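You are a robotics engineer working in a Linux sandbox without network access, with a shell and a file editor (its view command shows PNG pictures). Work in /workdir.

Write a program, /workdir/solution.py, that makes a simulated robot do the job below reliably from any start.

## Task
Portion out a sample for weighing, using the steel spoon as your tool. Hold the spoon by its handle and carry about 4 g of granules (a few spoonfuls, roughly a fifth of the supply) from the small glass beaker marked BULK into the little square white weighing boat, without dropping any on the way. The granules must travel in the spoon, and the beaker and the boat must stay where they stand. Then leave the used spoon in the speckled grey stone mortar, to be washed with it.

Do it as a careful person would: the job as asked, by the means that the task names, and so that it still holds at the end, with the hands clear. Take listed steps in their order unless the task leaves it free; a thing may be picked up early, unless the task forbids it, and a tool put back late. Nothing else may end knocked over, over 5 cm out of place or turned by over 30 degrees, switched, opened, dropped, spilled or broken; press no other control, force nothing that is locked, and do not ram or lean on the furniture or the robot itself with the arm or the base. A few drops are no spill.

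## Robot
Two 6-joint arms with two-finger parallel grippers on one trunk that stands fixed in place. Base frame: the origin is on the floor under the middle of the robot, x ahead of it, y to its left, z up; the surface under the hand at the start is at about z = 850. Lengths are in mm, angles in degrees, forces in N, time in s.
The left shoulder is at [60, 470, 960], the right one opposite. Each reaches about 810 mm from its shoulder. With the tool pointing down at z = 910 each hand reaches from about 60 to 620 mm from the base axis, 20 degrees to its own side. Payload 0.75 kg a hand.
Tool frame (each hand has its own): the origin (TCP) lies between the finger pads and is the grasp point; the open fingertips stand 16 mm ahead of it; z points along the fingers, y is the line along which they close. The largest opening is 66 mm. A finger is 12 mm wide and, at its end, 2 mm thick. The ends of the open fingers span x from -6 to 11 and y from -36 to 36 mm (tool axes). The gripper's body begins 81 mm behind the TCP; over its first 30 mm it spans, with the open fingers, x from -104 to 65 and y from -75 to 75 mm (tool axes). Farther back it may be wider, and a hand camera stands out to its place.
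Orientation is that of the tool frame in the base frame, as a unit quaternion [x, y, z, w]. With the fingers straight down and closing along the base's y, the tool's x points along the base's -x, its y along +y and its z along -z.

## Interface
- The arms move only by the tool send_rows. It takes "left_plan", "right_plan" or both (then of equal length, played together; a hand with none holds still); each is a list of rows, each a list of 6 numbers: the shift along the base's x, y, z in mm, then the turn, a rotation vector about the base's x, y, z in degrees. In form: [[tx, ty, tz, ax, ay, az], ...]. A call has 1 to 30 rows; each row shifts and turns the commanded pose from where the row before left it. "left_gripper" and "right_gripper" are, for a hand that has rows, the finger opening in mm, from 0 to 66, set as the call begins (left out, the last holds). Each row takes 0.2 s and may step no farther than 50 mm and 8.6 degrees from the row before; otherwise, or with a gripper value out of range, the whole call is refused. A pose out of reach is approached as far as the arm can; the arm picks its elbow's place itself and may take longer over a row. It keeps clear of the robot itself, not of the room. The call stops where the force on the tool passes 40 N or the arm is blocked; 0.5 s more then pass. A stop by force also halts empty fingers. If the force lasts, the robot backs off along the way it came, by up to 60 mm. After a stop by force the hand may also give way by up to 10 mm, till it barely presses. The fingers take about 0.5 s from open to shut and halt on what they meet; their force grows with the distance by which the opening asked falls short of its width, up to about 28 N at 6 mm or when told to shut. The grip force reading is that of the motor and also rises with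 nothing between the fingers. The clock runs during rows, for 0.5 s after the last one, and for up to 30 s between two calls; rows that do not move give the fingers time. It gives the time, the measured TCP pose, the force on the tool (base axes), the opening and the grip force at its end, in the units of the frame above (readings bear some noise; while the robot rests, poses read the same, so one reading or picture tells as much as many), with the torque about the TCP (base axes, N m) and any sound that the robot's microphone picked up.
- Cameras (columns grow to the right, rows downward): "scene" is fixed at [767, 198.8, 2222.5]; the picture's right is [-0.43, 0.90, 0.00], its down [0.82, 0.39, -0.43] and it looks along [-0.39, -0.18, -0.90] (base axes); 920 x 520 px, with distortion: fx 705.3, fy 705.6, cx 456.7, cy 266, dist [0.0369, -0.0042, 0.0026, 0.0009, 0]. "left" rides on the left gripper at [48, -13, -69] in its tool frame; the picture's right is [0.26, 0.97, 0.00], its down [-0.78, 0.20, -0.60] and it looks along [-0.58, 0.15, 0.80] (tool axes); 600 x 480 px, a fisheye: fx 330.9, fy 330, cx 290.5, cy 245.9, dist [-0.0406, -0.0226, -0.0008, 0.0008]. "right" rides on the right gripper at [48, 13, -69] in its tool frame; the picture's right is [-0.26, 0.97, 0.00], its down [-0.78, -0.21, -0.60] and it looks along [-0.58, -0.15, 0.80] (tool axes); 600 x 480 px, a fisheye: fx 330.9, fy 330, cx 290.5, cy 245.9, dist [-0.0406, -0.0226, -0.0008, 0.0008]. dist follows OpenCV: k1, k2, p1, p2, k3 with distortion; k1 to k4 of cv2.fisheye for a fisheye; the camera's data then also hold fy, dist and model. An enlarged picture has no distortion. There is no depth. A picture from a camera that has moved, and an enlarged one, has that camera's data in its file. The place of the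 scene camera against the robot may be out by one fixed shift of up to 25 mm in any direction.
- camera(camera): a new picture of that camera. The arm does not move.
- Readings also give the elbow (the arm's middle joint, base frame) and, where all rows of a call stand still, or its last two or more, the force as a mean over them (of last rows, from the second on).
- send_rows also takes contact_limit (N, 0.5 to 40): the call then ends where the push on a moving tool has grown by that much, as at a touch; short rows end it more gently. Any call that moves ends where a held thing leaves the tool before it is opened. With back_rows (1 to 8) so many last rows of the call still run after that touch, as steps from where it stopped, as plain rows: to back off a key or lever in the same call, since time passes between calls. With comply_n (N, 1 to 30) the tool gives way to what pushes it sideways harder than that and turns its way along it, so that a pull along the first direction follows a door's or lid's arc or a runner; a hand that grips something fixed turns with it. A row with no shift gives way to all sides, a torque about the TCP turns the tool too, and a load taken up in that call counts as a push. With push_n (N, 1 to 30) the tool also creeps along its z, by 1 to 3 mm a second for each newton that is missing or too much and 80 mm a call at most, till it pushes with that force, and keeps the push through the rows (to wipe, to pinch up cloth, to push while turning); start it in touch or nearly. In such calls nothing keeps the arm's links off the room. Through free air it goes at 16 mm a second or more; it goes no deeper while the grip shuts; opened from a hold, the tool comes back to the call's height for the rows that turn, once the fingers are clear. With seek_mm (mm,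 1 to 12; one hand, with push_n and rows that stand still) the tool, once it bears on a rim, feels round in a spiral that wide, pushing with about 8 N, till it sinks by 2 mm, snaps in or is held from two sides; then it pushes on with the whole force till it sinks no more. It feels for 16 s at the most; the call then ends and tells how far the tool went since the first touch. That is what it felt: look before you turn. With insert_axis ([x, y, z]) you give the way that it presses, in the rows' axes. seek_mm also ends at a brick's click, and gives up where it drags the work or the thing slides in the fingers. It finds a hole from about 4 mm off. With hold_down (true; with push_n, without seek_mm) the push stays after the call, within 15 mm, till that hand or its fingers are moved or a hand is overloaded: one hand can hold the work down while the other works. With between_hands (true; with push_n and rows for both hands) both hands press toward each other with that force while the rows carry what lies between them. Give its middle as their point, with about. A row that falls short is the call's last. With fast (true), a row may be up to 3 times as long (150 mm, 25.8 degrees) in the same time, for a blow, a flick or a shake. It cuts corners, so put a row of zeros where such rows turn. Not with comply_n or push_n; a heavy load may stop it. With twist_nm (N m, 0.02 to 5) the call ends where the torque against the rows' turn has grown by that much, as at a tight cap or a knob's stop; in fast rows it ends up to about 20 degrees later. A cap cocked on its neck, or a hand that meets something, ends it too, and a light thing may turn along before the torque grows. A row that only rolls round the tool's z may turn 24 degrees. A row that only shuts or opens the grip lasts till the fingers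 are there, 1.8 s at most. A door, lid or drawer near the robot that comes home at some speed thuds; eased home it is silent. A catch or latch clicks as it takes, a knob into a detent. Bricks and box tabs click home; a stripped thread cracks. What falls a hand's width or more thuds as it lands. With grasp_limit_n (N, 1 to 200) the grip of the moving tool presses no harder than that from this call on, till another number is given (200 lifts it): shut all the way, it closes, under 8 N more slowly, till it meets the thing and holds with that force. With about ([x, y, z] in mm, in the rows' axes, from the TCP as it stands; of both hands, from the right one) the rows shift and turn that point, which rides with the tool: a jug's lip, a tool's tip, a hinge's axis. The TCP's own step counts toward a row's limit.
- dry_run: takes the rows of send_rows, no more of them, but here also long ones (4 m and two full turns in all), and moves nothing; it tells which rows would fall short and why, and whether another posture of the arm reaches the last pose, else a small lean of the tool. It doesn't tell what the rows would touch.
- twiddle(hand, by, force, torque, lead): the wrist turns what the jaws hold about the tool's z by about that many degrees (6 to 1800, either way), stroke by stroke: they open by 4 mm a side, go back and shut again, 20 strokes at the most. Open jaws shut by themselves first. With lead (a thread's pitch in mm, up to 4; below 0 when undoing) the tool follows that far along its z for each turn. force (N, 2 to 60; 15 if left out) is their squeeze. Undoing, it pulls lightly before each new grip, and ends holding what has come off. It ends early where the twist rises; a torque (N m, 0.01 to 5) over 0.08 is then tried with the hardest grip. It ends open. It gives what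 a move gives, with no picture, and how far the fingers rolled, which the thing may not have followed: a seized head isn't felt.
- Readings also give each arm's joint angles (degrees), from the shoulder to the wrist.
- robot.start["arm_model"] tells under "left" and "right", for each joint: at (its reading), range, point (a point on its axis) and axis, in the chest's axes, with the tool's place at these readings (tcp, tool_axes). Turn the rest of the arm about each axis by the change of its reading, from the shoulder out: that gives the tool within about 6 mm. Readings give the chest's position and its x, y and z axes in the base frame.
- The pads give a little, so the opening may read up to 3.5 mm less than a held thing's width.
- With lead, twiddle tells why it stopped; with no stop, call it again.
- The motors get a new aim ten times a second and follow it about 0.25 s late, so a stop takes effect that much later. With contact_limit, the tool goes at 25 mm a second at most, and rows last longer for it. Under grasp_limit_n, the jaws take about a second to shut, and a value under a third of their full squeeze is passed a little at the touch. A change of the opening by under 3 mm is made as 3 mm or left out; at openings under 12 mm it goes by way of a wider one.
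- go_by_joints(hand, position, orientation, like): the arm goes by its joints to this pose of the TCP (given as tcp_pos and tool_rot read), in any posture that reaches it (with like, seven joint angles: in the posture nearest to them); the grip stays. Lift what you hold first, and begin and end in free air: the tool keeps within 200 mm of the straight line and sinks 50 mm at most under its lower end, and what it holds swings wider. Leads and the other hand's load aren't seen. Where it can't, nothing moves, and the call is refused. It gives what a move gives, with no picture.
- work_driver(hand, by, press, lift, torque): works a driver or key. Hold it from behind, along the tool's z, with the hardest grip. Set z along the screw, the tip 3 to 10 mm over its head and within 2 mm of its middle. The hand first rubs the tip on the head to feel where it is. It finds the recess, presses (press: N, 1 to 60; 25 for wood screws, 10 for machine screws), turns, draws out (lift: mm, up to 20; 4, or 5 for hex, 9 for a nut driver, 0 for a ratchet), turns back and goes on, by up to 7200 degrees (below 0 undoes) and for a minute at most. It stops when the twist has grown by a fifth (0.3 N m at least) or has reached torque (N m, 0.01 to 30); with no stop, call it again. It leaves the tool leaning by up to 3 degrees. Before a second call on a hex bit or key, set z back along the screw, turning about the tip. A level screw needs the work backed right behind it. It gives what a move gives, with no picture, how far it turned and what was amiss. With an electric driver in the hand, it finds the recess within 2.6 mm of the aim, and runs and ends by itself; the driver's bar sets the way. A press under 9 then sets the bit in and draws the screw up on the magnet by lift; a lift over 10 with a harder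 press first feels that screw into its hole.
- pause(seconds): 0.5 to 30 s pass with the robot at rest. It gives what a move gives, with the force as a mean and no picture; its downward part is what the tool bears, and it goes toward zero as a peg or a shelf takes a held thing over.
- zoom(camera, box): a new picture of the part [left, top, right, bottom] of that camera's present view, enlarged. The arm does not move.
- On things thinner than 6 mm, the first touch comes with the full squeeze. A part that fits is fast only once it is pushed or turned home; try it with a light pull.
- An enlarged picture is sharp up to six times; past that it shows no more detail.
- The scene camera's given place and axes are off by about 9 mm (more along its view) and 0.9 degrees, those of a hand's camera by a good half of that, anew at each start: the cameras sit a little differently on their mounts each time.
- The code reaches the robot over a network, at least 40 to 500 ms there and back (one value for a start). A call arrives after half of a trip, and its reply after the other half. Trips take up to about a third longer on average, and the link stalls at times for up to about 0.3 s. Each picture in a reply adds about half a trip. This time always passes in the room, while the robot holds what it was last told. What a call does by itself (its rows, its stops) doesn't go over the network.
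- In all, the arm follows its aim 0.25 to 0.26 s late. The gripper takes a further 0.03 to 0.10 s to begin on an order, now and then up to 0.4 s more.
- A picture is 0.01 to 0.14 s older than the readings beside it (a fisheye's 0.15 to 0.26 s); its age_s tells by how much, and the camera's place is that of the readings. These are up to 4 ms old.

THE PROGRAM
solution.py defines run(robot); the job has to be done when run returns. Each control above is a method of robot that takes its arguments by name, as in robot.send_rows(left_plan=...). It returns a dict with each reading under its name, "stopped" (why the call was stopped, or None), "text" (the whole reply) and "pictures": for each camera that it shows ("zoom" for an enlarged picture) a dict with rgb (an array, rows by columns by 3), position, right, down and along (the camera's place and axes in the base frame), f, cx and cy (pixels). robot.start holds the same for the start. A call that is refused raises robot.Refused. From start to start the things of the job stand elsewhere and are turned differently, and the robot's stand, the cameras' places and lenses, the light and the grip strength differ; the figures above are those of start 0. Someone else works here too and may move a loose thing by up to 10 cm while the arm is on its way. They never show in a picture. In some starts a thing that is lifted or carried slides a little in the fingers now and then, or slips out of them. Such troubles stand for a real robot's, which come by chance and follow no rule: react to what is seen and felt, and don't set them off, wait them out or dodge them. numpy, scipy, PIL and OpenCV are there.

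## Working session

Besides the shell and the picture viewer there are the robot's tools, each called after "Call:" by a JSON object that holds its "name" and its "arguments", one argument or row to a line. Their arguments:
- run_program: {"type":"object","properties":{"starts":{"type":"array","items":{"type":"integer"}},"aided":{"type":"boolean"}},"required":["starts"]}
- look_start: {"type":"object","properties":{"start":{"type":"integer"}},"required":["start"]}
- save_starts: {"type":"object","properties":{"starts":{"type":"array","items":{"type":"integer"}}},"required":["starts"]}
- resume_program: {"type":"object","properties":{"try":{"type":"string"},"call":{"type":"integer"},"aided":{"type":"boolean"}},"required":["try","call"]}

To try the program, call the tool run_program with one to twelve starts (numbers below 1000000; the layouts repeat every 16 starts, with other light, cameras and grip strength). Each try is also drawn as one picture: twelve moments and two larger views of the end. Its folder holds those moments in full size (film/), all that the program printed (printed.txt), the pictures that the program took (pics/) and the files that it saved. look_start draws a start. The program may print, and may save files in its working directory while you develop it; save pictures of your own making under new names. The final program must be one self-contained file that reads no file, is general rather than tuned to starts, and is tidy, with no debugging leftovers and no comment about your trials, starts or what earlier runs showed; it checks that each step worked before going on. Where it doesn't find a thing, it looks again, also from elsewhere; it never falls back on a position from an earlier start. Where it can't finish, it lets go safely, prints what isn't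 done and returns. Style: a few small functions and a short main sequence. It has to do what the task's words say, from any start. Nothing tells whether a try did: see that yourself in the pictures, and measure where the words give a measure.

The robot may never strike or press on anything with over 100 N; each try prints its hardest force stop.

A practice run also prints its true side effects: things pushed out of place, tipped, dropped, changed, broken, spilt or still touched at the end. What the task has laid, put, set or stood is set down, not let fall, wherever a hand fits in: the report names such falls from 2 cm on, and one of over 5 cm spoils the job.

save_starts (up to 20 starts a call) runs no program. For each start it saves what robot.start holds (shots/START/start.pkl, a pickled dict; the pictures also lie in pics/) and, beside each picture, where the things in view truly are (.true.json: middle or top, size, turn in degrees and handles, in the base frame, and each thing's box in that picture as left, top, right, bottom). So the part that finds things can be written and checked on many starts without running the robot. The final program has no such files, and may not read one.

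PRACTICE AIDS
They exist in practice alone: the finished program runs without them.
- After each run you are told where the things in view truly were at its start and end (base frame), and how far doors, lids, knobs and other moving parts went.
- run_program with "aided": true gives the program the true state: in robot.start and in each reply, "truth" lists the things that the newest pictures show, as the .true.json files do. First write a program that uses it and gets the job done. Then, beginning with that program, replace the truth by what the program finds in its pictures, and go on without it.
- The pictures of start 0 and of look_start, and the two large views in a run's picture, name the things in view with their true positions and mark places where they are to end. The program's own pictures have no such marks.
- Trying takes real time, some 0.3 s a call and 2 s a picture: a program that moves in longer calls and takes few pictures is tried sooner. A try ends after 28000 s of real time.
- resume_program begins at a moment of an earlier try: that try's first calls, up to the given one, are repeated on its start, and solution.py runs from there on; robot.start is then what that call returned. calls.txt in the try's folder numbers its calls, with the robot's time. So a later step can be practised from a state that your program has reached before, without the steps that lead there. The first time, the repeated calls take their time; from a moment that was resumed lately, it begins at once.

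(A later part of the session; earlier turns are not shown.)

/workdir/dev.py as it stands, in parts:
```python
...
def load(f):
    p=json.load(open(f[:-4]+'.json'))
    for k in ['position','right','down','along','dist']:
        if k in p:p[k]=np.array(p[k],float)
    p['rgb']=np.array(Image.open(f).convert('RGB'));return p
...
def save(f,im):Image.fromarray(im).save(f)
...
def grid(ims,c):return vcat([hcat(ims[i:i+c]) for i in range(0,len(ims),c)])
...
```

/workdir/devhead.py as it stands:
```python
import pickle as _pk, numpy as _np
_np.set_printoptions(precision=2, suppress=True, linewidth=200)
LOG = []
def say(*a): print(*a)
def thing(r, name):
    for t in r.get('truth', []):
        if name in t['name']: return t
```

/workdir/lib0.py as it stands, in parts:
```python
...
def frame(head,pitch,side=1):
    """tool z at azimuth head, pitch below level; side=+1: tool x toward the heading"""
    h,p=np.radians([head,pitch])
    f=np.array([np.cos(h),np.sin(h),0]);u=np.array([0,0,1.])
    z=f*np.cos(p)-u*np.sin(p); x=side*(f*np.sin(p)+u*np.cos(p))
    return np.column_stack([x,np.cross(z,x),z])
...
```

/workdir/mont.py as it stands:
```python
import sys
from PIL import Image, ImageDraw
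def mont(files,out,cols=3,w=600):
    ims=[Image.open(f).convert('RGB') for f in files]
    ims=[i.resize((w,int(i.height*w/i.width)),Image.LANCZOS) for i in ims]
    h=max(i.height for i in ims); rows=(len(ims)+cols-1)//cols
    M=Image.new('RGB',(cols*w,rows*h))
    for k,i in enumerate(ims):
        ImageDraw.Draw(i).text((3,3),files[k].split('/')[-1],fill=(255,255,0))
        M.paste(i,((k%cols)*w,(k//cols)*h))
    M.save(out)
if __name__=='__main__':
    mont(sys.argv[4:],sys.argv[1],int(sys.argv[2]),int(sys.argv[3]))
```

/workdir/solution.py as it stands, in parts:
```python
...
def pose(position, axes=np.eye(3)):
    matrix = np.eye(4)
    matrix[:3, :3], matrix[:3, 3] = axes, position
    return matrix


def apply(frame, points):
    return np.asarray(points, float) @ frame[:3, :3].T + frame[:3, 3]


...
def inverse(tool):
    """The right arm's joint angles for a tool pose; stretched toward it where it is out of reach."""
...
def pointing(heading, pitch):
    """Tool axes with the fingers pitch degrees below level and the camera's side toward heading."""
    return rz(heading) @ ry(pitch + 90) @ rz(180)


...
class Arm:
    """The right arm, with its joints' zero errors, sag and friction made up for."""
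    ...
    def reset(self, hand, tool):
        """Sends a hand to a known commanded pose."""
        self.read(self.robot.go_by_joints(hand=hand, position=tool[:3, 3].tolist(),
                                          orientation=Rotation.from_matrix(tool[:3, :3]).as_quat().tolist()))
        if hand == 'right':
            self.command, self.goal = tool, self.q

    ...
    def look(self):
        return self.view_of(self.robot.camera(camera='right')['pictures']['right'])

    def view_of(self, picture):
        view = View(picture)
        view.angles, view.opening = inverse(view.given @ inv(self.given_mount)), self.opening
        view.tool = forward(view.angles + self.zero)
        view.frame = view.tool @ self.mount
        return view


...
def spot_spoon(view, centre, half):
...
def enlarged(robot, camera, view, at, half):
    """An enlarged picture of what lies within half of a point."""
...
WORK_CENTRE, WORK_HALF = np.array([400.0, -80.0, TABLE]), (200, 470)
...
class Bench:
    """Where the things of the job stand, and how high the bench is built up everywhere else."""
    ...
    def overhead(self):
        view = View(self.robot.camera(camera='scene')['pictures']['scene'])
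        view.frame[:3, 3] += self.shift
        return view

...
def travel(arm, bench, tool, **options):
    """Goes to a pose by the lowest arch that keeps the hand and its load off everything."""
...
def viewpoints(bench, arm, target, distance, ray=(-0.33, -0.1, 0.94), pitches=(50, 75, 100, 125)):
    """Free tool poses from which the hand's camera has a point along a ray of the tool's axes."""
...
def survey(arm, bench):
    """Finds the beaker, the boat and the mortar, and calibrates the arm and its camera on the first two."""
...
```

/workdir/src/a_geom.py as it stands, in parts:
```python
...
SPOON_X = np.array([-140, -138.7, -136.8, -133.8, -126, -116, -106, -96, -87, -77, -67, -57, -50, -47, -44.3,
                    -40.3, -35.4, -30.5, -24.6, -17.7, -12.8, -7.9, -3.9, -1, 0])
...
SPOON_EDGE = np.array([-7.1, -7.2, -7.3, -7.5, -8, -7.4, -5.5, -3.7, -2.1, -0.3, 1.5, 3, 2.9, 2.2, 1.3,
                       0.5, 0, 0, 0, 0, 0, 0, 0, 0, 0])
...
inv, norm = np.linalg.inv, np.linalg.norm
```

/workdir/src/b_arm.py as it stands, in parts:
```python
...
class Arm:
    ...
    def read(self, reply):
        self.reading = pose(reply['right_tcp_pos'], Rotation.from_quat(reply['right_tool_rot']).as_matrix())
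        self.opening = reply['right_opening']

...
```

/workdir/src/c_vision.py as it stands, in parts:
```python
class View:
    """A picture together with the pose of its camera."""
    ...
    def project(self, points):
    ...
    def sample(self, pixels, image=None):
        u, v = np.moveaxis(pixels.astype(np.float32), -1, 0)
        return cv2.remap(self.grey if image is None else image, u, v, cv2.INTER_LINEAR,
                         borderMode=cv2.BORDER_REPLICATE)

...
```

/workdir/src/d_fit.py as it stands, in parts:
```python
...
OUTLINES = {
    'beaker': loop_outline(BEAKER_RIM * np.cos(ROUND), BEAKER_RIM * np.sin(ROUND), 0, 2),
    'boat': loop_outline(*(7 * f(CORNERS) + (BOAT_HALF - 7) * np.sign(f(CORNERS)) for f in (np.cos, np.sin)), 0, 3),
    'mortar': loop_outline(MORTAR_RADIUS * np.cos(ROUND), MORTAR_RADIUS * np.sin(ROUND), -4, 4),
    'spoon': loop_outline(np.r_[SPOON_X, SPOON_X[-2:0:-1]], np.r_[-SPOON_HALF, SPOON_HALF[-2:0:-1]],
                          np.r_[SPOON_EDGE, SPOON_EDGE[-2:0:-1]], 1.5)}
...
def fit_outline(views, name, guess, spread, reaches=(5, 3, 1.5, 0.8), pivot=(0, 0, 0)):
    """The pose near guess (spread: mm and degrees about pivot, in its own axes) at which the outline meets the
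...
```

```bash
cd /workdir; cat lib0.py exp4.py; ls runs; ls runs/019_start12 runs/019_start12/pics; cat runs/019_start12/printed.txt | tail -20; cat shots/12/pics/*scene*.true.json 2>/dev/null | head -50; ls shots/12 shots/12/pics
```

```text
import numpy as np, json, pickle
from scipy.spatial.transform import Rotation as Rot
np.set_printoptions(precision=1,suppress=True,linewidth=160)
def frame(head,pitch,side=1):
    """tool z at azimuth head, pitch below level; side=+1: tool x toward the heading"""
    h,p=np.radians([head,pitch])
    f=np.array([np.cos(h),np.sin(h),0]);u=np.array([0,0,1.])
    z=f*np.cos(p)-u*np.sin(p); x=side*(f*np.sin(p)+u*np.cos(p))
    return np.column_stack([x,np.cross(z,x),z])
class Arm:
    def __init__(s,robot,name):
        s.r=robot;s.n=name;s.read(robot.start);s.cp=s.p.copy();s.cR=s.R.copy();s.log=[]
    def read(s,r):
        s.last=r
        s.p=np.array(r[s.n+'_tcp_pos'],float);s.R=Rot.from_quat(r[s.n+'_tool_rot']).as_matrix();s.q=np.array(r[s.n+'_joint angles']);s.op=r[s.n+'_opening'];s.F=np.array(r[s.n+'_ft_force'])
    def rows(s,way,mm,deg):
        out=[];p,R=s.cp,s.cR
        for p1,R1 in way:
            w=Rot.from_matrix(R1@R.T).as_rotvec(degrees=True);d=np.asarray(p1)-p
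            n=max(1,int(np.ceil(max(np.linalg.norm(d)/mm,np.linalg.norm(w)/deg))))
            out+=[list(d/n)+list(w/n)]*n;p,R=np.asarray(p1,float),R1
        return out,p,R
    def go(s,way,mm=30,deg=8,hold=1,grip=None,**kw):
        out,p,R=s.rows(way,mm,deg);out+=[[0]*6]*hold
        if grip is not None: kw[s.n+'_gripper']=grip
        for i in range(0,len(out),30):
            r=s.r.send_rows(**{s.n+'_plan':[[float(a) for a in o] for o in out[i:i+30]]},**kw);s.read(r)
            if r['stopped']:
                print('STOP',r['stopped']);s.cp,s.cR=s.p.copy(),s.R.copy();return r
        s.cp,s.cR=p,R
        return r
    def joints(s,p,R,**kw):
        r=s.r.go_by_joints(hand=s.n,position=[float(a) for a in p],orientation=[float(a) for a in Rot.from_matrix(R).as_quat()],**kw);s.read(r);s.cp,s.cR=np.array(p,float),R
        return r
    def show(s,tag=''):
        print(tag,'t',s.last['t'],'p',s.p,'err',s.p-s.cp,Rot.from_matrix(s.R@s.cR.T).as_rotvec(degrees=True),'q',s.q,'F',s.F,'op',s.op)
def thing(r,name):
    for t in r.get('truth',[]):
        if name in t['name']: return t
def project(pic,P):
    v=np.asarray(P,float)-pic['position']
    x,y,z=v@pic['right'],v@pic['down'],v@pic['along']
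    m=pic.get('model');k=pic.get('dist')
    if m=='fisheye':
        r=np.hypot(x,y)+1e-9;t=np.arctan2(r,z);s=t*(1+k[0]*t**2+k[1]*t**4+k[2]*t**6+k[3]*t**8)/r;a,b=x*s,y*s
    else:
        a,b=x/z,y/z
        if m=='radial':
            r2=a*a+b*b;s=1+k[0]*r2+k[1]*r2**2+k[4]*r2**3
            a,b=a*s+2*k[2]*a*b+k[3]*(r2+2*a*a),b*s+k[2]*(r2+2*b*b)+2*k[3]*a*b
    return np.stack([pic['f']*a+pic['cx'],pic.get('fy',pic['f'])*b+pic['cy']],-1)
def zoom_at(robot,cam,pic,P,half):
    u,v=project(pic,P);H,W=pic['rgb'].shape[:2]
    u=np.clip(u,half,W-half);v=np.clip(v,half,H-half)
    return robot.zoom(camera=cam,box=[int(u-half),int(v-half),int(u+half),int(v+half)])
def rx(a):c,s=np.cos(np.radians(a)),np.sin(np.radians(a));return np.array([[1,0,0],[0,c,-s],[0,s,c]])
def ry(a):c,s=np.cos(np.radians(a)),np.sin(np.radians(a));return np.array([[c,0,s],[0,1,0],[-s,0,c]])
def rz(a):c,s=np.cos(np.radians(a)),np.sin(np.radians(a));return np.array([[c,-s,0],[s,c,0],[0,0,1]])
SH={'right':np.array([60,-470,960.]),'left':np.array([60,470,960.])}
SG={'right':1,'left':-1}
def fk(n,q):
    if len(q)==7:q=np.delete(q,2)
    s=SG[n];A=rz(s*q[0])@ry(q[1]);e=SH[n]+A@[59.55,0,300];B=A@ry(q[2]);w=e+B@[0,0,300]
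    R=B@rz(s*q[3])@ry(q[4])@rz(s*q[5])
    return w+R[:,2]*199.7,R
def ik(n,p,R,flip=False):
    s=SG[n];w=p-R[:,2]*199.7-SH[n];a=np.degrees(np.arctan2(w[1],w[0]));r=np.hypot(w[0],w[1]);D=np.linalg.norm(w)
    U=np.hypot(59.55,300);b0=np.degrees(np.arctan2(59.55,300))
    c=(D*D-U*U-300**2)/(2*U*300)
    if abs(c)>1:return None
    bend=np.degrees(np.arccos(c));up=np.degrees(np.arctan2(r,w[2])-np.arctan2(300*np.sin(np.radians(bend)),U+300*c))
    q1,q2=up-b0,bend+b0
    M=(rz(a)@ry(q1+q2)).T@R
    f=-1 if flip else 1
    q4=f*np.degrees(np.arccos(np.clip(M[2,2],-1,1)));q3=np.degrees(np.arctan2(f*M[1,2],f*M[0,2]));q5=np.degrees(np.arctan2(f*M[2,1],-f*M[2,0]))
    return np.array([s*a,q1,q2,s*q3,q4,s*q5])
def jway(n,q0,q1,step=4):
    if len(q0)==7:q0=np.delete(q0,2)
    k=int(np.abs(q1-q0).max()/step)+1
    return [fk(n,q0+(q1-q0)*i/k) for i in range(1,k+1)]
def jgo(A,p,R,step=5,**kw):
    q=ik(A.n,np.array(p,float),R)
    return A.go(jway(A.n,ik(A.n,A.cp,A.cR),q,step),mm=45,deg=8.4,**kw)
# spoon frame: origin at the tip, x from handle to tip, z up when it rests
SP_S=np.array([-140,-125,-115,-104,-94,-84,-74,-64,-53,-48,-44,-40,-35,-30,-23,-15,-10,-5,-2,0.])
SP_LOW=np.array([1,0,.8,3,4.7,6.5,8.3,10.1,11.4,11,8.5,5,2.5,1,0,1,2.3,4.5,6.5,9])-9.3
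def spoon_R(head,pitch): return rz(head)@ry(pitch)
def min_pitch(u,depth,gap,rin=23.5,rout=26):
    """least pitch at which the underside clears the near rim, tip at u, depth below the rim"""
    s=np.linspace(-110,0,111);h=np.interp(s,SP_S,SP_LOW)
    for a in np.arange(0,89,.5):
        c,n=np.cos(np.radians(a)),np.sin(np.radians(a))
        U=u+s*c+h*n;Z=-depth-s*n+h*c
        if not np.any((U<-rin+gap)&(Z<gap)):return a
    return 89
def sp_now(R):
    sp=thing(R.last,'spoon');yaw=sp['yaw']
    return np.array(sp['centre']),rz(yaw)[:,0],yaw,sp['tilt']
def grasp(robot,R,pitch=60,end=40):
  for k in range(8):
    while True:
        c,d,yaw,tl=sp_now(R)
        G=frame(yaw,pitch);g=c-d*(70-end+11*np.cos(np.radians(pitch)))+(2*(-1)**k if k else 0)*rz(yaw)[:,1]; g[2]=865
        if np.linalg.norm(R.p-g)>40:R.swing(g+[0,0,100],G)
        R.line([(g+[0,0,12],G)],grip=30)
        R.line([(g+[0,0,6],G)])
        if np.linalg.norm(sp_now(R)[0]-c)<3: break
        R.line([(g+[0,0,100],G)])
    for z in np.arange(4,-12,-2):
        R.line([(g+[0,0,z],G)],learn=0)
        if R.err()[0][2]>1 and R.p[2]<866:break
    r=R.play([R.goal],grip=0,hold=4,learn=0);print('grasp',tl,sp_now(R),R.op)
    if R.op>5 and sp_now(R)[3]<=3:break
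    R.play([R.goal],grip=30,hold=2,learn=0);R.line([(g+[0,0,30],G)],mm=10,learn=0,hold=5)
  sp=thing(r,'spoon');S=spoon_R(sp['yaw'],0);tip=np.array(sp['centre'])+S@[70,0,2.3]
  R.tip=R.R.T@(tip-R.p);R.S=R.R.T@S;print('tip',R.tip)
  r=R.line([(g+[0,0,130],G)],mm=15);R.show('lift');print(thing(r,'spoon'))
def tool(R,tip,head,pitch):
    T=spoon_R(head,pitch)@R.S.T
    return tip-T@R.tip,T
def true_tip(r):
    s=thing(r,'spoon');S=spoon_R(s['yaw'],s['tilt'])
    return np.array(s['centre'])+S@[70,0,2.3],s['yaw'],s['tilt']
def run(robot):
    R=Soft(robot,'right',[1.4,.28,0,-4.92,-.42,.25],[-3.9,5.6,.7]);L=Arm(robot,'left')
    b=np.array(thing(robot.start,'beaker')['centre']);bo=np.array(thing(robot.start,'boat')['centre']);m=np.array(thing(robot.start,'mortar')['centre'])
    jgo(L,[375,70,1020],frame(-105,50,-1));L.go([([375,50,925],frame(-105,50,-1))]);L.show('L')
    grasp(robot,R)
    head=-20;f=rz(head)[:,0]
    def at(u,z):return np.array([b[0],b[1],z])+f*u
    R.swing(*tool(R,at(-7,945),head,78))
    def step(u,z,pitch):
        r=R.line([tool(R,at(u,z),head,pitch)],mm=4,deg=3,learn=.7 if z>880 else 0)
        t,y,tl=true_tip(r);e=t-at(u,z)
        print('u,z,p',u,z,pitch,'e',rz(-head)@e,'model',rz(-head)@(R.p+R.R@R.tip-at(u,z)),y,tl,'bk',thing(r,'beaker')['centre'],thing(r,'beaker')['tilt'],'op',R.op)
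    step(-7,945,78)
    for z in [935,905,885,872,864,858]:step(-7,z,78)
    pic=robot.camera(camera='left')['pictures']['left'];box=project(pic,b)
    def shot():zoom_at(robot,'left',pic,b,90)
    shot()
    for u,z in [(0,857),(6,857),(12,857),(16,858),(19,860),(20,864),(21,870),(21,878),(21,886),(21,894),(21,902),(21,910),(21,918),(21,926),(21,938)]:
        step(u,z,min(78,min_pitch(u,922-z,2)))
        if z in(860,870,886,902,938):shot()
        if z in(860,886,938):robot.camera(camera='right')
    pickle.dump(R.log,open('log.pkl','wb'))
002_start0
003_start0
004_start0
005_start1
006_start1
007_start1
008_start10
009_start10
010_start10
010_start14
010_start5
010_start6
011_start10
011_start5
011_start6
012_start10
013_start10
014_start10
015_start10
016_start10
017_start10
019_start12
019_start7
runs/019_start12:
calls.txt
film
film.png
pics
printed.txt
solution.py

runs/019_start12/pics:
000_left.json
000_left.png
000_right.json
000_right.png
000_scene.json
000_scene.png
003_scene.json
003_scene.png
007_right.json
007_right.png
010_right.json
010_right.png
012_right.json
012_right.png
015_right.json
015_right.png
017_right.json
017_right.png
020_right.json
020_right.png
022_right.json
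022_right.png
025_right.json
025_right.png
028_right.json
028_right.png
029_scene.json
029_scene.png
035_right.json
035_right.png
038_right.json
038_right.png
041_right.json
041_right.png
044_right.json
044_right.png
calibration 17 [ 0.    0.16 -0.28 -0.37  0.85 -0.47] [ 6.86  7.18 -4.55] {'beaker': array([ 330.08, -252.53,  921.71]), 'boat': array([377.94, -39.19, 865.21])} [0.28 0.27 0.31 0.32 0.13 0.17 0.11 0.3  0.46 0.17 0.21 0.24 0.22 0.55 0.19 0.2  0.33]
z 849.2123692802229 shift [-24.34 -15.41  -0.79] clutter 258
1.2858915328979492 0.28780487804878047 [ 250.21 -392.19  858.93] [-86.32  -0.98  19.13]
1.0877383748690288 0.4195121951219512 [ 237.85 -432.63  860.41] [94.19 -0.05  0.2 ]
0.915134847164154 0.424390243902439 [ 247.89 -420.11  858.3 ] [96.11 -0.86 27.22]
1.2137964367866516 0.4097560975609756 [ 256.18 -447.42  858.25] [ 78.25  -1.63 -21.59]
Traceback (most recent call last):
  File "solution.py", line 627, in run
    T=sorted(viewpoints(bench,arm,bench.at[name][:3,3],d,pitches=(20,35,50,75,100,125) if name=='mortar' else (75,100)),key=lambda t:inverse(t)[5])
             ~~~~~~~~~~^^^^^^^^^^^^^^^^^^^^^^^^^^^^^^^^^^^^^^^^^^^^^^^^^^^^^^^^^^^^^^^^^^^^^^^^^^^^^^^^^^^^^^^^^^^^^^^^
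  File "solution.py", line 564, in viewpoints
    raise Trouble('found no place to look from')
<run_path>.Trouble: found no place to look from
{"time_s": 0.0, "things": [{"name": "sampling spoon", "centre": [381.0, -347.0, 857.0], "size": [140.0, 29.0, 14.0], "yaw": 167.0, "tilt": 0, "foot_top_z": [850.0, 864.0], "handles": [[400.0, -351.0, 857.0]], "box": [325, 174, 405, 189]}, {"name": "beaker", "centre": [331.0, -251.0, 886.0], "size": [55.0, 52.0, 72.0], "yaw": -83.0, "tilt": 0, "foot_top_z": [850.0, 922.0], "box": [378, 196, 415, 242]}, {"name": "weighing boat", "centre": [379.0, -38.0, 858.0], "size": [60.0, 60.0, 16.0], "yaw": -69.0, "tilt": 0, "foot_top_z": [850.0, 866.0], "box": [358, 330, 406, 377]}, {"name": "mortar", "centre": [410.0, 92.0, 895.0], "size": [130.0, 127.0, 90.0], "yaw": 1.0, "tilt": 0, "foot_top_z": [850.0, 940.0], "box": [317, 388, 409, 484]}, {"name": "bench towel", "centre": [371.0, 698.0, 851.0], "corners": [[482.0, 552.0, 851.0], [473.0, 849.0, 851.0], [250.0, 849.0, 852.0], [258.0, 551.0, 852.0]], "top_z": 852.0, "own_corners": [[250.0, 849.0, 852.0], [258.0, 551.0, 852.0], [482.0, 552.0, 851.0], [473.0, 849.0, 851.0]], "lies_open": 1.0}, {"name": "granulate jar cap", "centre": [548.0, -500.0, 927.0], "size": [74.0, 74.0, 16.0], "yaw": -96.0, "tilt": 0, "foot_top_z": [919.0, 935.0], "box": [229, 70, 277, 112]}, {"name": "blister pouch", "centre": [578.0, 520.0, 854.0], "size": [84.0, 111.0, 9.0], "yaw": -96.0, "tilt": 0, "foot_top_z": [850.0, 859.0]}, {"name": "granulate jar", "centre": [548.0, -500.0, 891.0], "size": [80.0, 80.0, 82.0], "yaw": -96.0, "tilt": 0, "foot_top_z": [850.0, 932.0], "box": [233, 83, 287, 134]}, {"name": "blister pouch", "centre": [578.0, 630.0, 854.0], "size": [84.0, 111.0, 9.0], "yaw": -91.0, "tilt": 0, "foot_top_z":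 [850.0, 859.0]}]}shots/12:
pics
start.pkl

shots/12/pics:
000_left.json
000_left.png
000_left.true.json
000_right.json
000_right.png
000_right.true.json
000_scene.json
000_scene.png
000_scene.true.json
```

```bash
cd /workdir; python3 mont.py v/a.png 2 920 runs/019_start12/pics/000_scene.png runs/019_start12/pics/003_scene.png runs/019_start12/pics/029_scene.png runs/019_start12/pics/035_right.png
```

```text
(no output)
```

View /workdir/v/a.png

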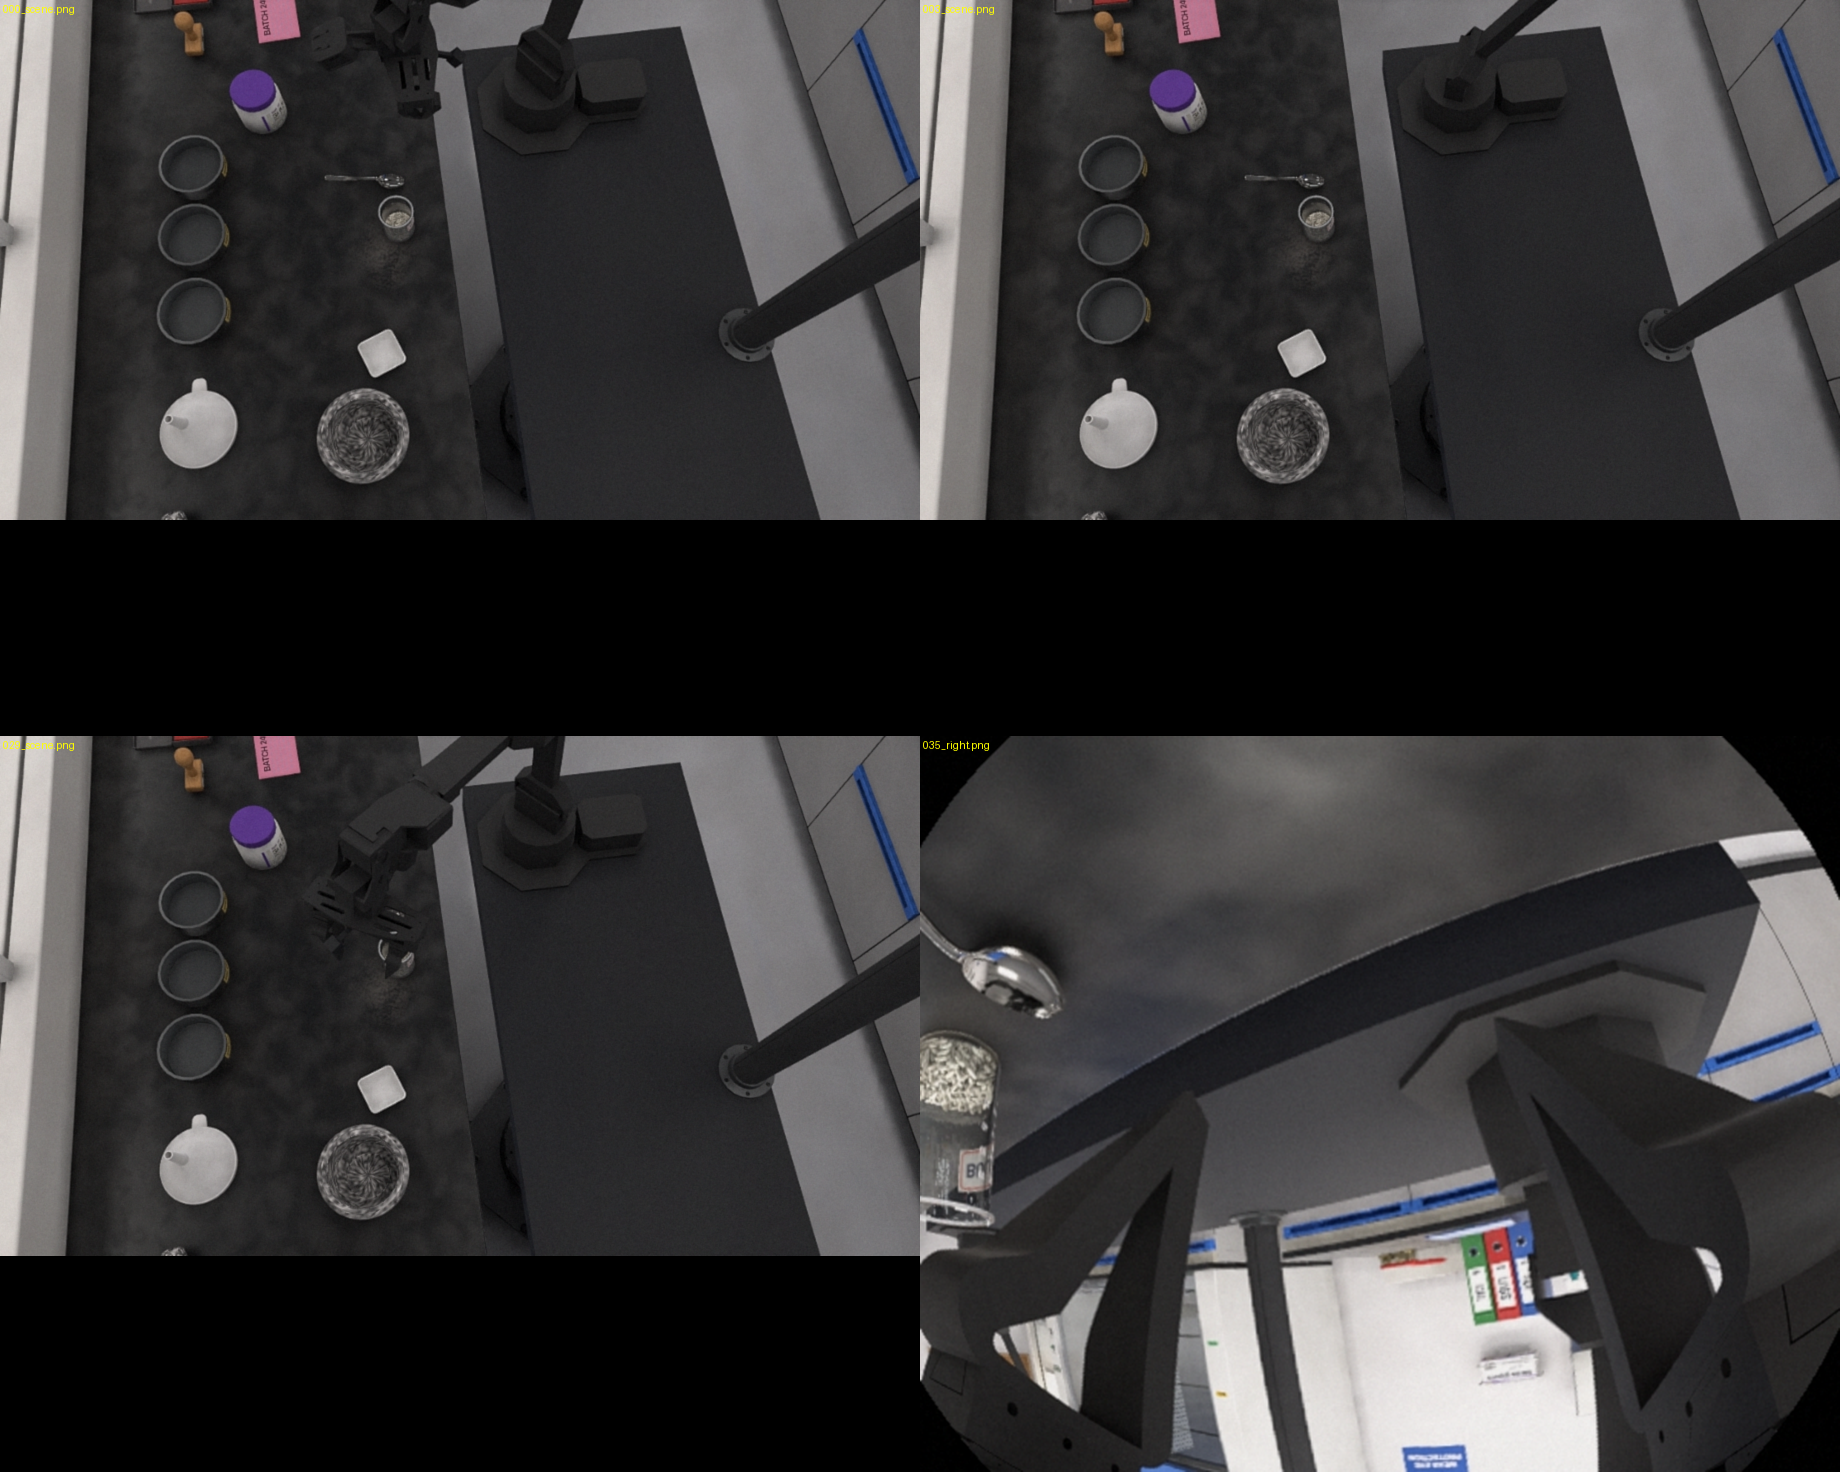

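```bash
cd /workdir; cat > exp8.py <<'EOF'
def run(robot):
    arm=Arm(robot);bench=Bench(robot)
    arm.reset('left',pose([300,560,1130],pointing(200,90)))
    arm.reset('right',pose([250,-560,1130],pointing(155,90)))
    ov=bench.overhead()
    survey(arm,bench)
    ov.frame[:3,3]+=bench.shift
    S=spot_spoon(ov,WORK_CENTRE,WORK_HALF)[1];c=apply(S,[-70,0,0]);views=[]
    def keep(n,v):views.append((n,v.lens,v.tool,v.frame,v.opening))
    try:
        T=sorted(viewpoints(bench,arm,c,160),key=lambda t:inverse(t)[5])
        for k in np.linspace(0,len(T)-1,4).astype(int):
            travel(arm,bench,T[k],rest=2);v=arm.look();keep('spoon',v)
            keep('spoonz',arm.view_of(enlarged(robot,'right',v,c,85)))
        for name,d,n,h in (('beaker',150,2,45),('mortar',260,4,90),('boat',150,1,50)):
            at=bench.at[name][:3,3]
            T=sorted(viewpoints(bench,arm,at,d,ray=(-.5,-.13,.85),pitches=(20,35,50,75,100,125) if name=='mortar' else (45,60,)),key=lambda t:inverse(t)[5])
            for k in np.linspace(0,len(T)-1,n).astype(int):
                travel(arm,bench,T[k],rest=2);v=arm.look();keep(name,arm.view_of(enlarged(robot,'right',v,at,h)))
    except Trouble as e: print(e)
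    _pk.dump(dict(views=views,at=bench.at,z=bench.z,S=S,log=LOG,clutter=bench.clutter),open('log.pkl','wb'))
EOF
cat devhead.py src/*.py exp8.py > solution.py
```

```text
(no output)
```

Call:
{"name": "run_program", "arguments": {
  "starts": [12,7],
  "aided": true
}}

```text
start 12: the program ran to its end; ended at 180 s after 67 calls; force stops 0; side effects: none; picture: runs/020_start12/film.png
truly, at the start (base frame, mm): sampling spoon middle [381.0, -347.0, 857.0], turned 167.0 degrees; beaker middle [331.0, -251.0, 886.0], turned -83.0 degrees; weighing boat middle [379.0, -38.0, 858.0], turned -69.0 degrees; mortar middle [410.0, 92.0, 895.0], turned 1.0 degrees; bench towel middle [371.0, 698.0, 851.0], its own corners [[250.0, 849.0, 852.0], [258.0, 551.0, 852.0], [482.0, 552.0, 851.0], [473.0, 849.0, 851.0]], 100% lying open; granulate jar cap middle [548.0, -500.0, 927.0], turned -96.0 degrees; blister pouch middle [578.0, 520.0, 854.0], turned -96.0 degrees; granulate jar middle [548.0, -500.0, 891.0], turned -96.0 degrees; blister pouch middle [578.0, 630.0, 854.0], turned -91.0 degrees
truly, at the end (base frame, mm): sampling spoon middle [381.0, -347.0, 857.0], turned 167.0 degrees; beaker middle [331.0, -251.0, 886.0], turned -83.0 degrees; weighing boat middle [379.0, -38.0, 858.0], turned -69.0 degrees; mortar middle [410.0, 92.0, 895.0], turned 1.0 degrees; funnel middle [667.0, 30.0, 912.0], turned -90.0 degrees; test sieve middle [667.0, -140.0, 867.0], turned -90.0 degrees; bench towel middle [371.0, 698.0, 851.0], its own corners [[250.0, 849.0, 852.0], [258.0, 551.0, 852.0], [482.0, 552.0, 851.0], [473.0, 849.0, 851.0]], 100% lying open; test sieve middle [667.0, -270.0, 867.0], turned -90.0 degrees; blister pouch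 middle [578.0, 520.0, 854.0], turned -96.0 degrees; blister pouch middle [578.0, 630.0, 854.0], turned -91.0 degrees; pestle middle [687.0, 230.0, 869.0], turned -80.0 degrees; blister pouch middle [578.0, 740.0, 854.0], turned -86.0 degrees
truly, parts that move: prep bench fourth drawer slides from 0 (shut) to 380 (open) mm: 0 at the start, 0 to 0 on the way, 0 at the end; prep bench third top drawer slides from 0 (shut) to 380 (open) mm: 0 at the start, 0 to 0 on the way, 0 at the end
calibration 17 [ 0.    0.09 -0.19 -0.39  0.77 -0.48] [ 6.75  7.09 -4.55] {'beaker': array([ 330.28, -252.44,  921.75]), 'boat': array([378.04, -39.06, 865.25])} [0.28 0.19 0.34 0.21 0.16 0.16 0.15 0.25 0.42 0.14 0.24 0.23 0.18 0.56 0.19 0.1  0.19]

start 7: the program ran to its end; ended at 164 s after 67 calls; force stops 0; side effects: none; picture: runs/020_start7/film.png
truly, at the start (base frame, mm): sampling spoon middle [278.0, -333.0, 857.0], turned -6.0 degrees; beaker middle [393.0, -137.0, 886.0], turned -102.0 degrees; weighing boat middle [242.0, -46.0, 858.0], turned -128.0 degrees; mortar middle [261.0, 124.0, 895.0], turned 8.0 degrees; granulate jar cap middle [498.0, -400.0, 927.0], turned -96.0 degrees; granulate jar middle [498.0, -400.0, 891.0], turned -96.0 degrees; blister pouch middle [529.0, 620.0, 854.0], turned -96.0 degrees; blister pouch middle [529.0, 730.0, 854.0], turned -91.0 degrees; release card middle [468.0, -620.0, 851.0], turned -86.0 degrees; bench towel middle [321.0, 798.0, 851.0], its own corners [[200.0, 949.0, 852.0], [209.0, 651.0, 852.0], [432.0, 652.0, 851.0], [424.0, 948.0, 851.0]], 100% lying open; foam stopper middle [718.0, 620.0, 869.0]; test sieve middle [678.0, -353.0, 867.0], turned -90.0 degrees; pestle middle [698.0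, 277.0, 869.0], turned -80.0 degrees; rubber stamp middle [618.0, -570.0, 889.0], turned -90.0 degrees
truly, at the end (base frame, mm): sampling spoon middle [278.0, -333.0, 857.0], turned -6.0 degrees; beaker middle [393.0, -137.0, 886.0], turned -102.0 degrees; weighing boat middle [242.0, -46.0, 858.0], turned -128.0 degrees; mortar middle [261.0, 124.0, 895.0], turned 8.0 degrees; prep bench fourth drawer middle [394.0, -160.0, 692.0], slid to 0.0 (shut 0.0, open 380.0); blister pouch middle [529.0, 620.0, 854.0], turned -96.0 degrees; bench towel middle [321.0, 798.0, 851.0], its own corners [[200.0, 949.0, 852.0], [209.0, 651.0, 852.0], [432.0, 652.0, 851.0], [424.0, 948.0, 851.0]], 100% lying open; blister pouch middle [529.0, 730.0, 854.0], turned -91.0 degrees; granulate jar cap middle [498.0, -400.0, 927.0], turned -96.0 degrees; granulate jar middle [498.0, -400.0, 891.0], turned -96.0 degrees; prep bench third top drawer middle [394.0, 280.0, 691.0], slid to 0.0 (shut 0.0, open 380.0); test sieve middle [678.0, -93.0, 867.0], turned -90.0 degrees; blister pouch middle [529.0, 840.0, 854.0], turned -86.0 degrees
truly, parts that move: prep bench fourth drawer slides from 0 (shut) to 380 (open) mm: 0 at the start, 0 to 0 on the way, 0 at the end; prep bench fifth drawer slides from 0 (shut) to 380 (open) mm: 0 at the start, 0 to 0 on the way, 0 at the end; prep bench third top drawer slides from 0 (shut) to 380 (open) mm: 0 at the start, 0 to 0 on the way, 0 at the end
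calibration 17 [ 0.   -0.34  0.17  0.31  1.16 -3.1 ] [-6.63  0.87  0.61] {'beaker': array([ 388.56, -136.93,  922.96]), 'boat': array([237.4 , -46.55, 866.46])} [0.15 0.19 0.19 0.3  0.23 0.96 0.13 0.13 0.14 0.11 0.15 0.19 0.21 0.2  0.35 0.22 0.29]
```

```bash
cd /workdir; cat >> dev.py <<'EOF'
def views_of(run):
    d=pickle.load(open(f'/workdir/runs/{run}/log.pkl','rb'));out=[]
    for n,lens,tool,frame,op in d['views']:
        v=View(lens);v.tool,v.frame,v.opening=tool,frame,op;out.append((n,v))
    return d,out
def small(im,w):return cv2.resize(im,(w,int(im.shape[0]*w/im.shape[1])),interpolation=cv2.INTER_AREA)
EOF
cat > t.py <<'EOF'
exec(open('dev.py').read())
ims=[]
for run in ('020_start12','020_start7'):
    d,V=views_of(run)
    ims+=[small(v.rgb,330) for n,v in V if n in('beaker','mortar','boat')]
    print([(n,v.rgb.shape) for n,v in V])
save('v/a.png',grid(ims,5))
EOF
python3 t.py
```

```text
[('spoon', (480, 600, 3)), ('spoonz', (600, 600, 3)), ('spoon', (480, 600, 3)), ('spoonz', (600, 600, 3)), ('spoon', (480, 600, 3)), ('spoonz', (600, 600, 3)), ('spoon', (480, 600, 3)), ('spoonz', (600, 600, 3)), ('beaker', (600, 600, 3)), ('beaker', (600, 600, 3)), ('mortar', (600, 600, 3)), ('mortar', (600, 600, 3)), ('mortar', (600, 600, 3)), ('mortar', (600, 600, 3)), ('boat', (600, 600, 3))]
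[('spoon', (480, 600, 3)), ('spoonz', (600, 600, 3)), ('spoon', (480, 600, 3)), ('spoonz', (600, 600, 3)), ('spoon', (480, 600, 3)), ('spoonz', (600, 600, 3)), ('spoon', (480, 600, 3)), ('spoonz', (600, 600, 3)), ('beaker', (600, 600, 3)), ('beaker', (600, 600, 3)), ('mortar', (600, 600, 3)), ('mortar', (600, 600, 3)), ('mortar', (600, 600, 3)), ('mortar', (600, 600, 3)), ('boat', (600, 600, 3))]
```

View /workdir/v/a.png

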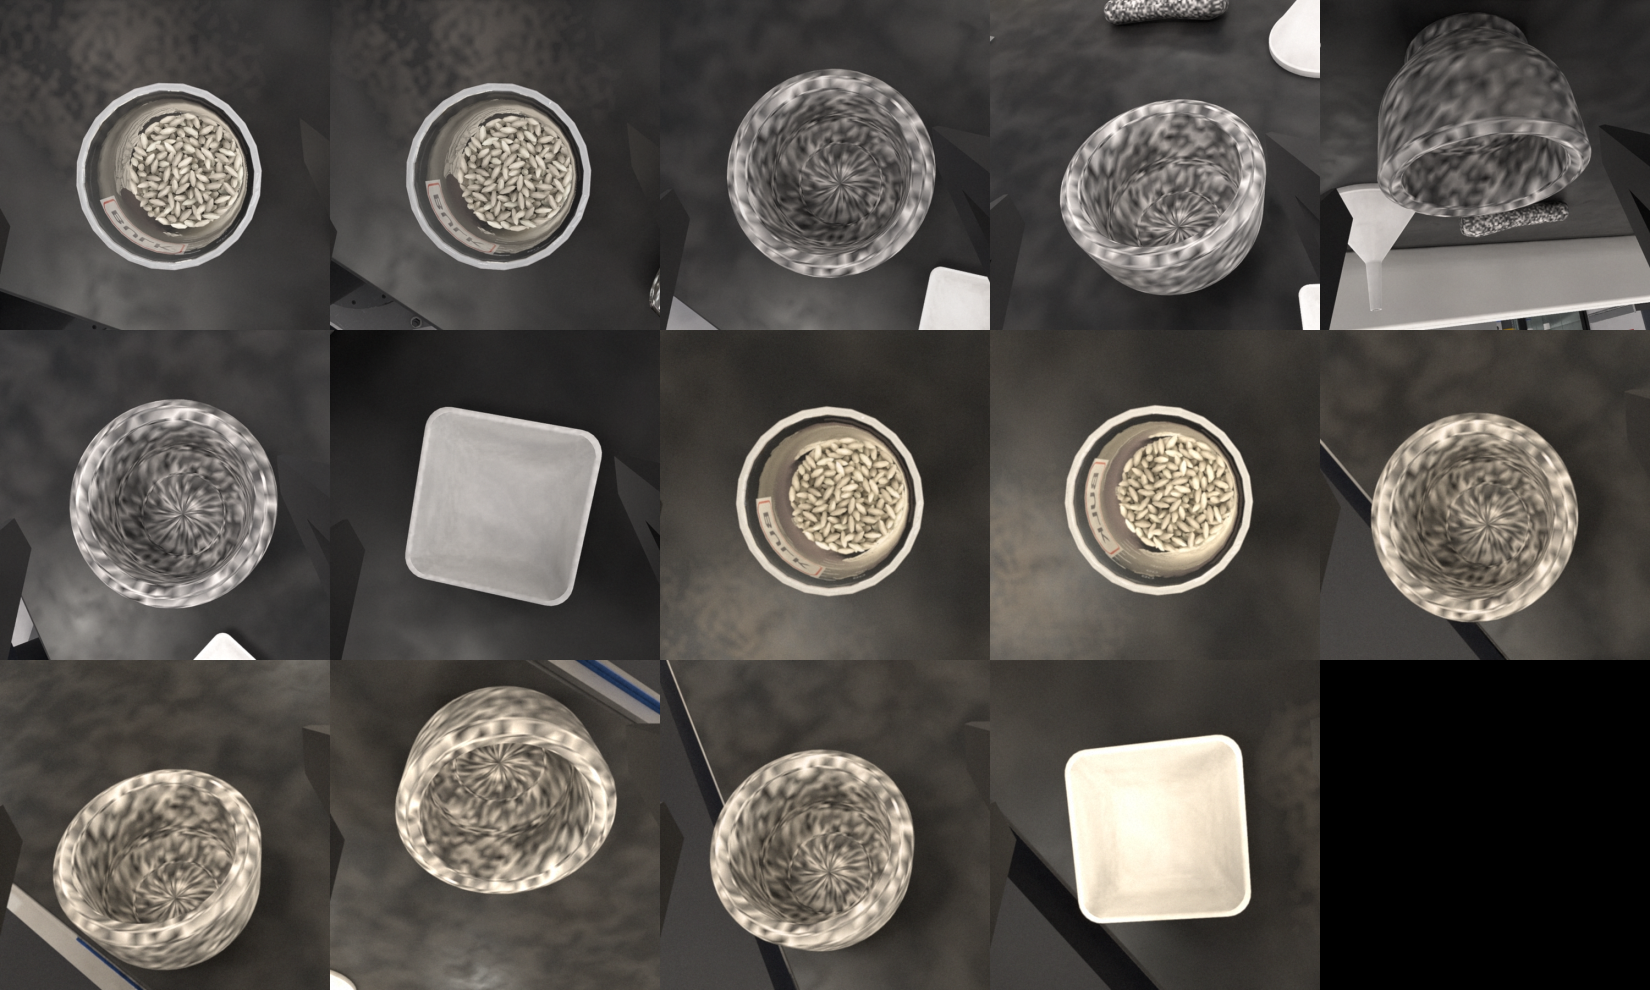

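```bash
cd /workdir; cat > t.py <<'EOF'
exec(open('dev.py').read())
for run in ('020_start12','020_start7'):
    d,V=views_of(run)
    M=[v for n,v in V if n=='mortar']
    F,sh=fit_outline(M[:1]+M[3:],'mortar',d['at']['mortar'],[10,10,1,.3,.3,1],(8,5,3,2));print(d['at']['mortar'][:3,3],F[:3,3],sh,d['z'])
    c=F[:3,3]
    hp=[cv2.GaussianBlur(v.grey,(0,0),2)-cv2.GaussianBlur(v.grey,(0,0),12) for v in M]
    a=np.radians(np.arange(0,360,1.))
    # rays from bowl centre at rim height
    for ang in range(0,90,8):
        best=[]
        for L in np.arange(40,85,.5):
            r=L*np.sin(np.radians(ang))+np.arange(-3,3.1,1)[:,None]*np.cos(np.radians(ang))+ (3 if ang==0 else 0);z=-L*np.cos(np.radians(ang))+np.arange(-3,3.1,1)[:,None]*np.sin(np.radians(ang))
            P=np.stack([r*np.cos(a),r*np.sin(a),z+0*a],-1)+c
            S=[v.sample(v.project(P),h) for v,h in zip(M,hp)]
            vis=[]
            for v in M:
                e=v.frame[:3,3];t=(c[2]-P[...,2])/(e[2]-P[...,2]);X=P+t[...,None]*(e-P);vis.append(norm(X[...,:2]-c[:2],axis=-1)<48)
            num=den=0
            for i in range(4):
                for j in range(i):
                    if norm(M[i].frame[:3,3]-M[j].frame[:3,3])<60:continue
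                    m=vis[i]&vis[j]
                    if m.sum()>100:num+=m.sum()*np.corrcoef(S[i][m],S[j][m])[0,1];den+=m.sum()
            if den:best.append((num/den,L))
        if best:
            s,L=max(best);print(ang,round(s,2),'r',round(L*np.sin(np.radians(ang)),1),'z',round(c[2]-d['z']-L*np.cos(np.radians(ang)),1))
    for n,v in V:
        if n=='beaker':
            F,sh=fit_outline([v],'beaker',d['at']['beaker'],[5,5,.5,.3,.3,1]);print('beaker',F[:3,3]-d['at']['beaker'][:3,3],sh)
            r=np.arange(23,30,.25)[:,None];P=apply(F,np.stack([r*np.cos(a),r*np.sin(a),0*r+0*a],-1));print(v.sample(v.project(P)).mean(1).astype(int))
EOF
python3 t.py
```

```text
[407.81  90.7  939.25] [409.84  88.96 946.82] 0.9900990099009901 849.2463529614768
0 0.96 r 0.0 z 20.6
8 0.96 r 10.8 z 20.8
16 0.94 r 22.1 z 20.7
24 0.93 r 33.6 z 22.2
32 0.93 r 41.1 z 31.8
40 0.82 r 47.6 z 40.9
48 0.38 r 49.0 z 53.4
56 0.43 r 49.7 z 64.0
64 0.55 r 50.8 z 72.8
72 0.56 r 51.4 z 80.9
80 0.57 r 51.7 z 88.5
88 0.47 r 50.0 z 95.8
beaker [-1.65 -1.03 -0.09] 1.0
[107 102  87  72  58  56  60  62  63  64  77 151 197 205 206 203 199 198 201 193 143  86  67  67  67  67  67  67]
beaker [-1.38 -1.26 -0.24] 1.0
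[100  93  77  61  53  53  56  58  58  60  73 144 185 192 192 189 186 185 188 179 131  78  62  62  62  62  63  63]
[268.48 122.81 940.46] [257.41 122.14 945.29] 0.4504950495049505 850.4629272346996
0 0.87 r 0.0 z 24.3
8 0.77 r 9.8 z 25.0
16 0.83 r 20.0 z 25.1
24 0.79 r 30.9 z 25.4
32 0.82 r 38.9 z 32.5
40 0.76 r 44.0 z 42.4
48 0.61 r 47.9 z 51.7
56 0.57 r 48.9 z 61.8
64 0.69 r 49.9 z 70.5
72 0.76 r 50.9 z 78.3
80 0.88 r 56.1 z 84.9
88 0.75 r 50.5 z 93.1
beaker [-0.16 -0.87  0.08] 1.0
[111 101  86  69  56  55  60  62  61  63  89 162 208 218 219 216 214 213 214 207 163  98  65  60  60  60  61  61]
beaker [ 0.02 -0.63 -0.05] 1.0
[117 111  95  75  62  60  66  69  68  69 100 178 222 231 231 228 225 224 227 216 165  97  69  66  67  67  67  67]
```

```bash
cd /workdir; cat > t.py <<'EOF'
exec(open('dev.py').read())
ims=[]
for run in ('020_start12','020_start7'):
    d,V=views_of(run);S=d['S'];S[2,3]=d['z']+9.3
    Z=[v for n,v in V if n=='spoonz'];W=[v for n,v in V if n=='spoon']
    def show(G,sh):print(apply(G,[-70,0,0])-[0,0,d['z']],Rotation.from_matrix(G[:3,:3]).as_euler('ZYX',degrees=True),round(sh,2))
    G,sh=fit_outline(Z,'spoon',S,[6,6,3,12,2,5],(10,7,5,3,1.5,.8),pivot=(-70,0,-9));show(G,sh)
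    for v in Z+W:
        sc,F,_=spot_spoon(v,apply(S,[-70,0,0]),30);F[2,3]=d['z']+9.3
        H,sh=fit_outline([v],'spoon',F,[6,6,.1,12,.1,5],pivot=(-70,0,-9));print(round(sc,2),end=' ');show(H,sh)
    for v in Z:
        x,y=np.meshgrid(np.arange(-146,6,.2),np.arange(-19,19,.2))
        P=np.stack([x,y,np.interp(x,SPOON_X,SPOON_EDGE)],-1)
        im=v.sample(v.project(apply(G,P)),v.rgb)
        im=np.clip(im*1.4,0,255).astype(np.uint8)
        for p in OUTLINES['spoon'][0]:cv2.circle(im,(int((p[0]+146)*5+.5),int((p[1]+19)*5+.5)),1,(255,0,0),-1)
        ims.append(im)
save('v/a.png',grid(ims,2))
EOF
python3 t.py
```

```text
[ 377.95 -348.94   11.08] [167.58   0.13  -1.5 ] 0.66
2.38 [ 373.64 -348.23    9.35] [167.41  -0.06  -2.65] 0.85
2.68 [ 376.82 -347.67    9.31] [167.45  -0.01  -3.7 ] 0.88
2.19 [ 377.1  -348.56    9.3 ] [167.44  -0.01  -2.47] 0.88
2.65 [ 376.35 -348.78    9.3 ] [167.52   0.03  -2.39] 0.9
2.41 [ 374.7  -347.99    9.35] [167.23  -0.07  -1.93] 0.65
2.55 [ 377.21 -348.1     9.31] [167.31  -0.02  -3.79] 0.71
2.13 [ 376.92 -348.43    9.28] [167.19  -0.02  -4.64] 0.77
2.57 [ 376.52 -348.69    9.33] [167.43  -0.02  -1.56] 0.71
[ 275.   -333.34   10.56] [-6.09 -0.18 -1.64] 0.74
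2.5 [ 274.69 -333.43    9.34] [-6.13  0.01 -1.1 ] 0.92
1.99 [ 275.9  -333.07    9.33] [-5.75  0.01  0.94] 0.63
2.64 [ 276.07 -333.64    9.35] [-6.19  0.03 -4.44] 0.83
1.57 [ 274.99 -339.12    9.26] [166.75  -0.09   3.86] 0.3
2.43 [ 274.77 -333.05    9.36] [-6.44  0.02 -2.18] 0.77
2.06 [ 276.08 -333.73    9.31] [-5.41  0.04  2.07] 0.6
2.59 [ 275.59 -333.49    9.31] [-6.31  0.06 -6.28] 0.71
1.65 [ 274.82 -339.05    9.31] [167.18   0.02  -0.76] 0.37
```

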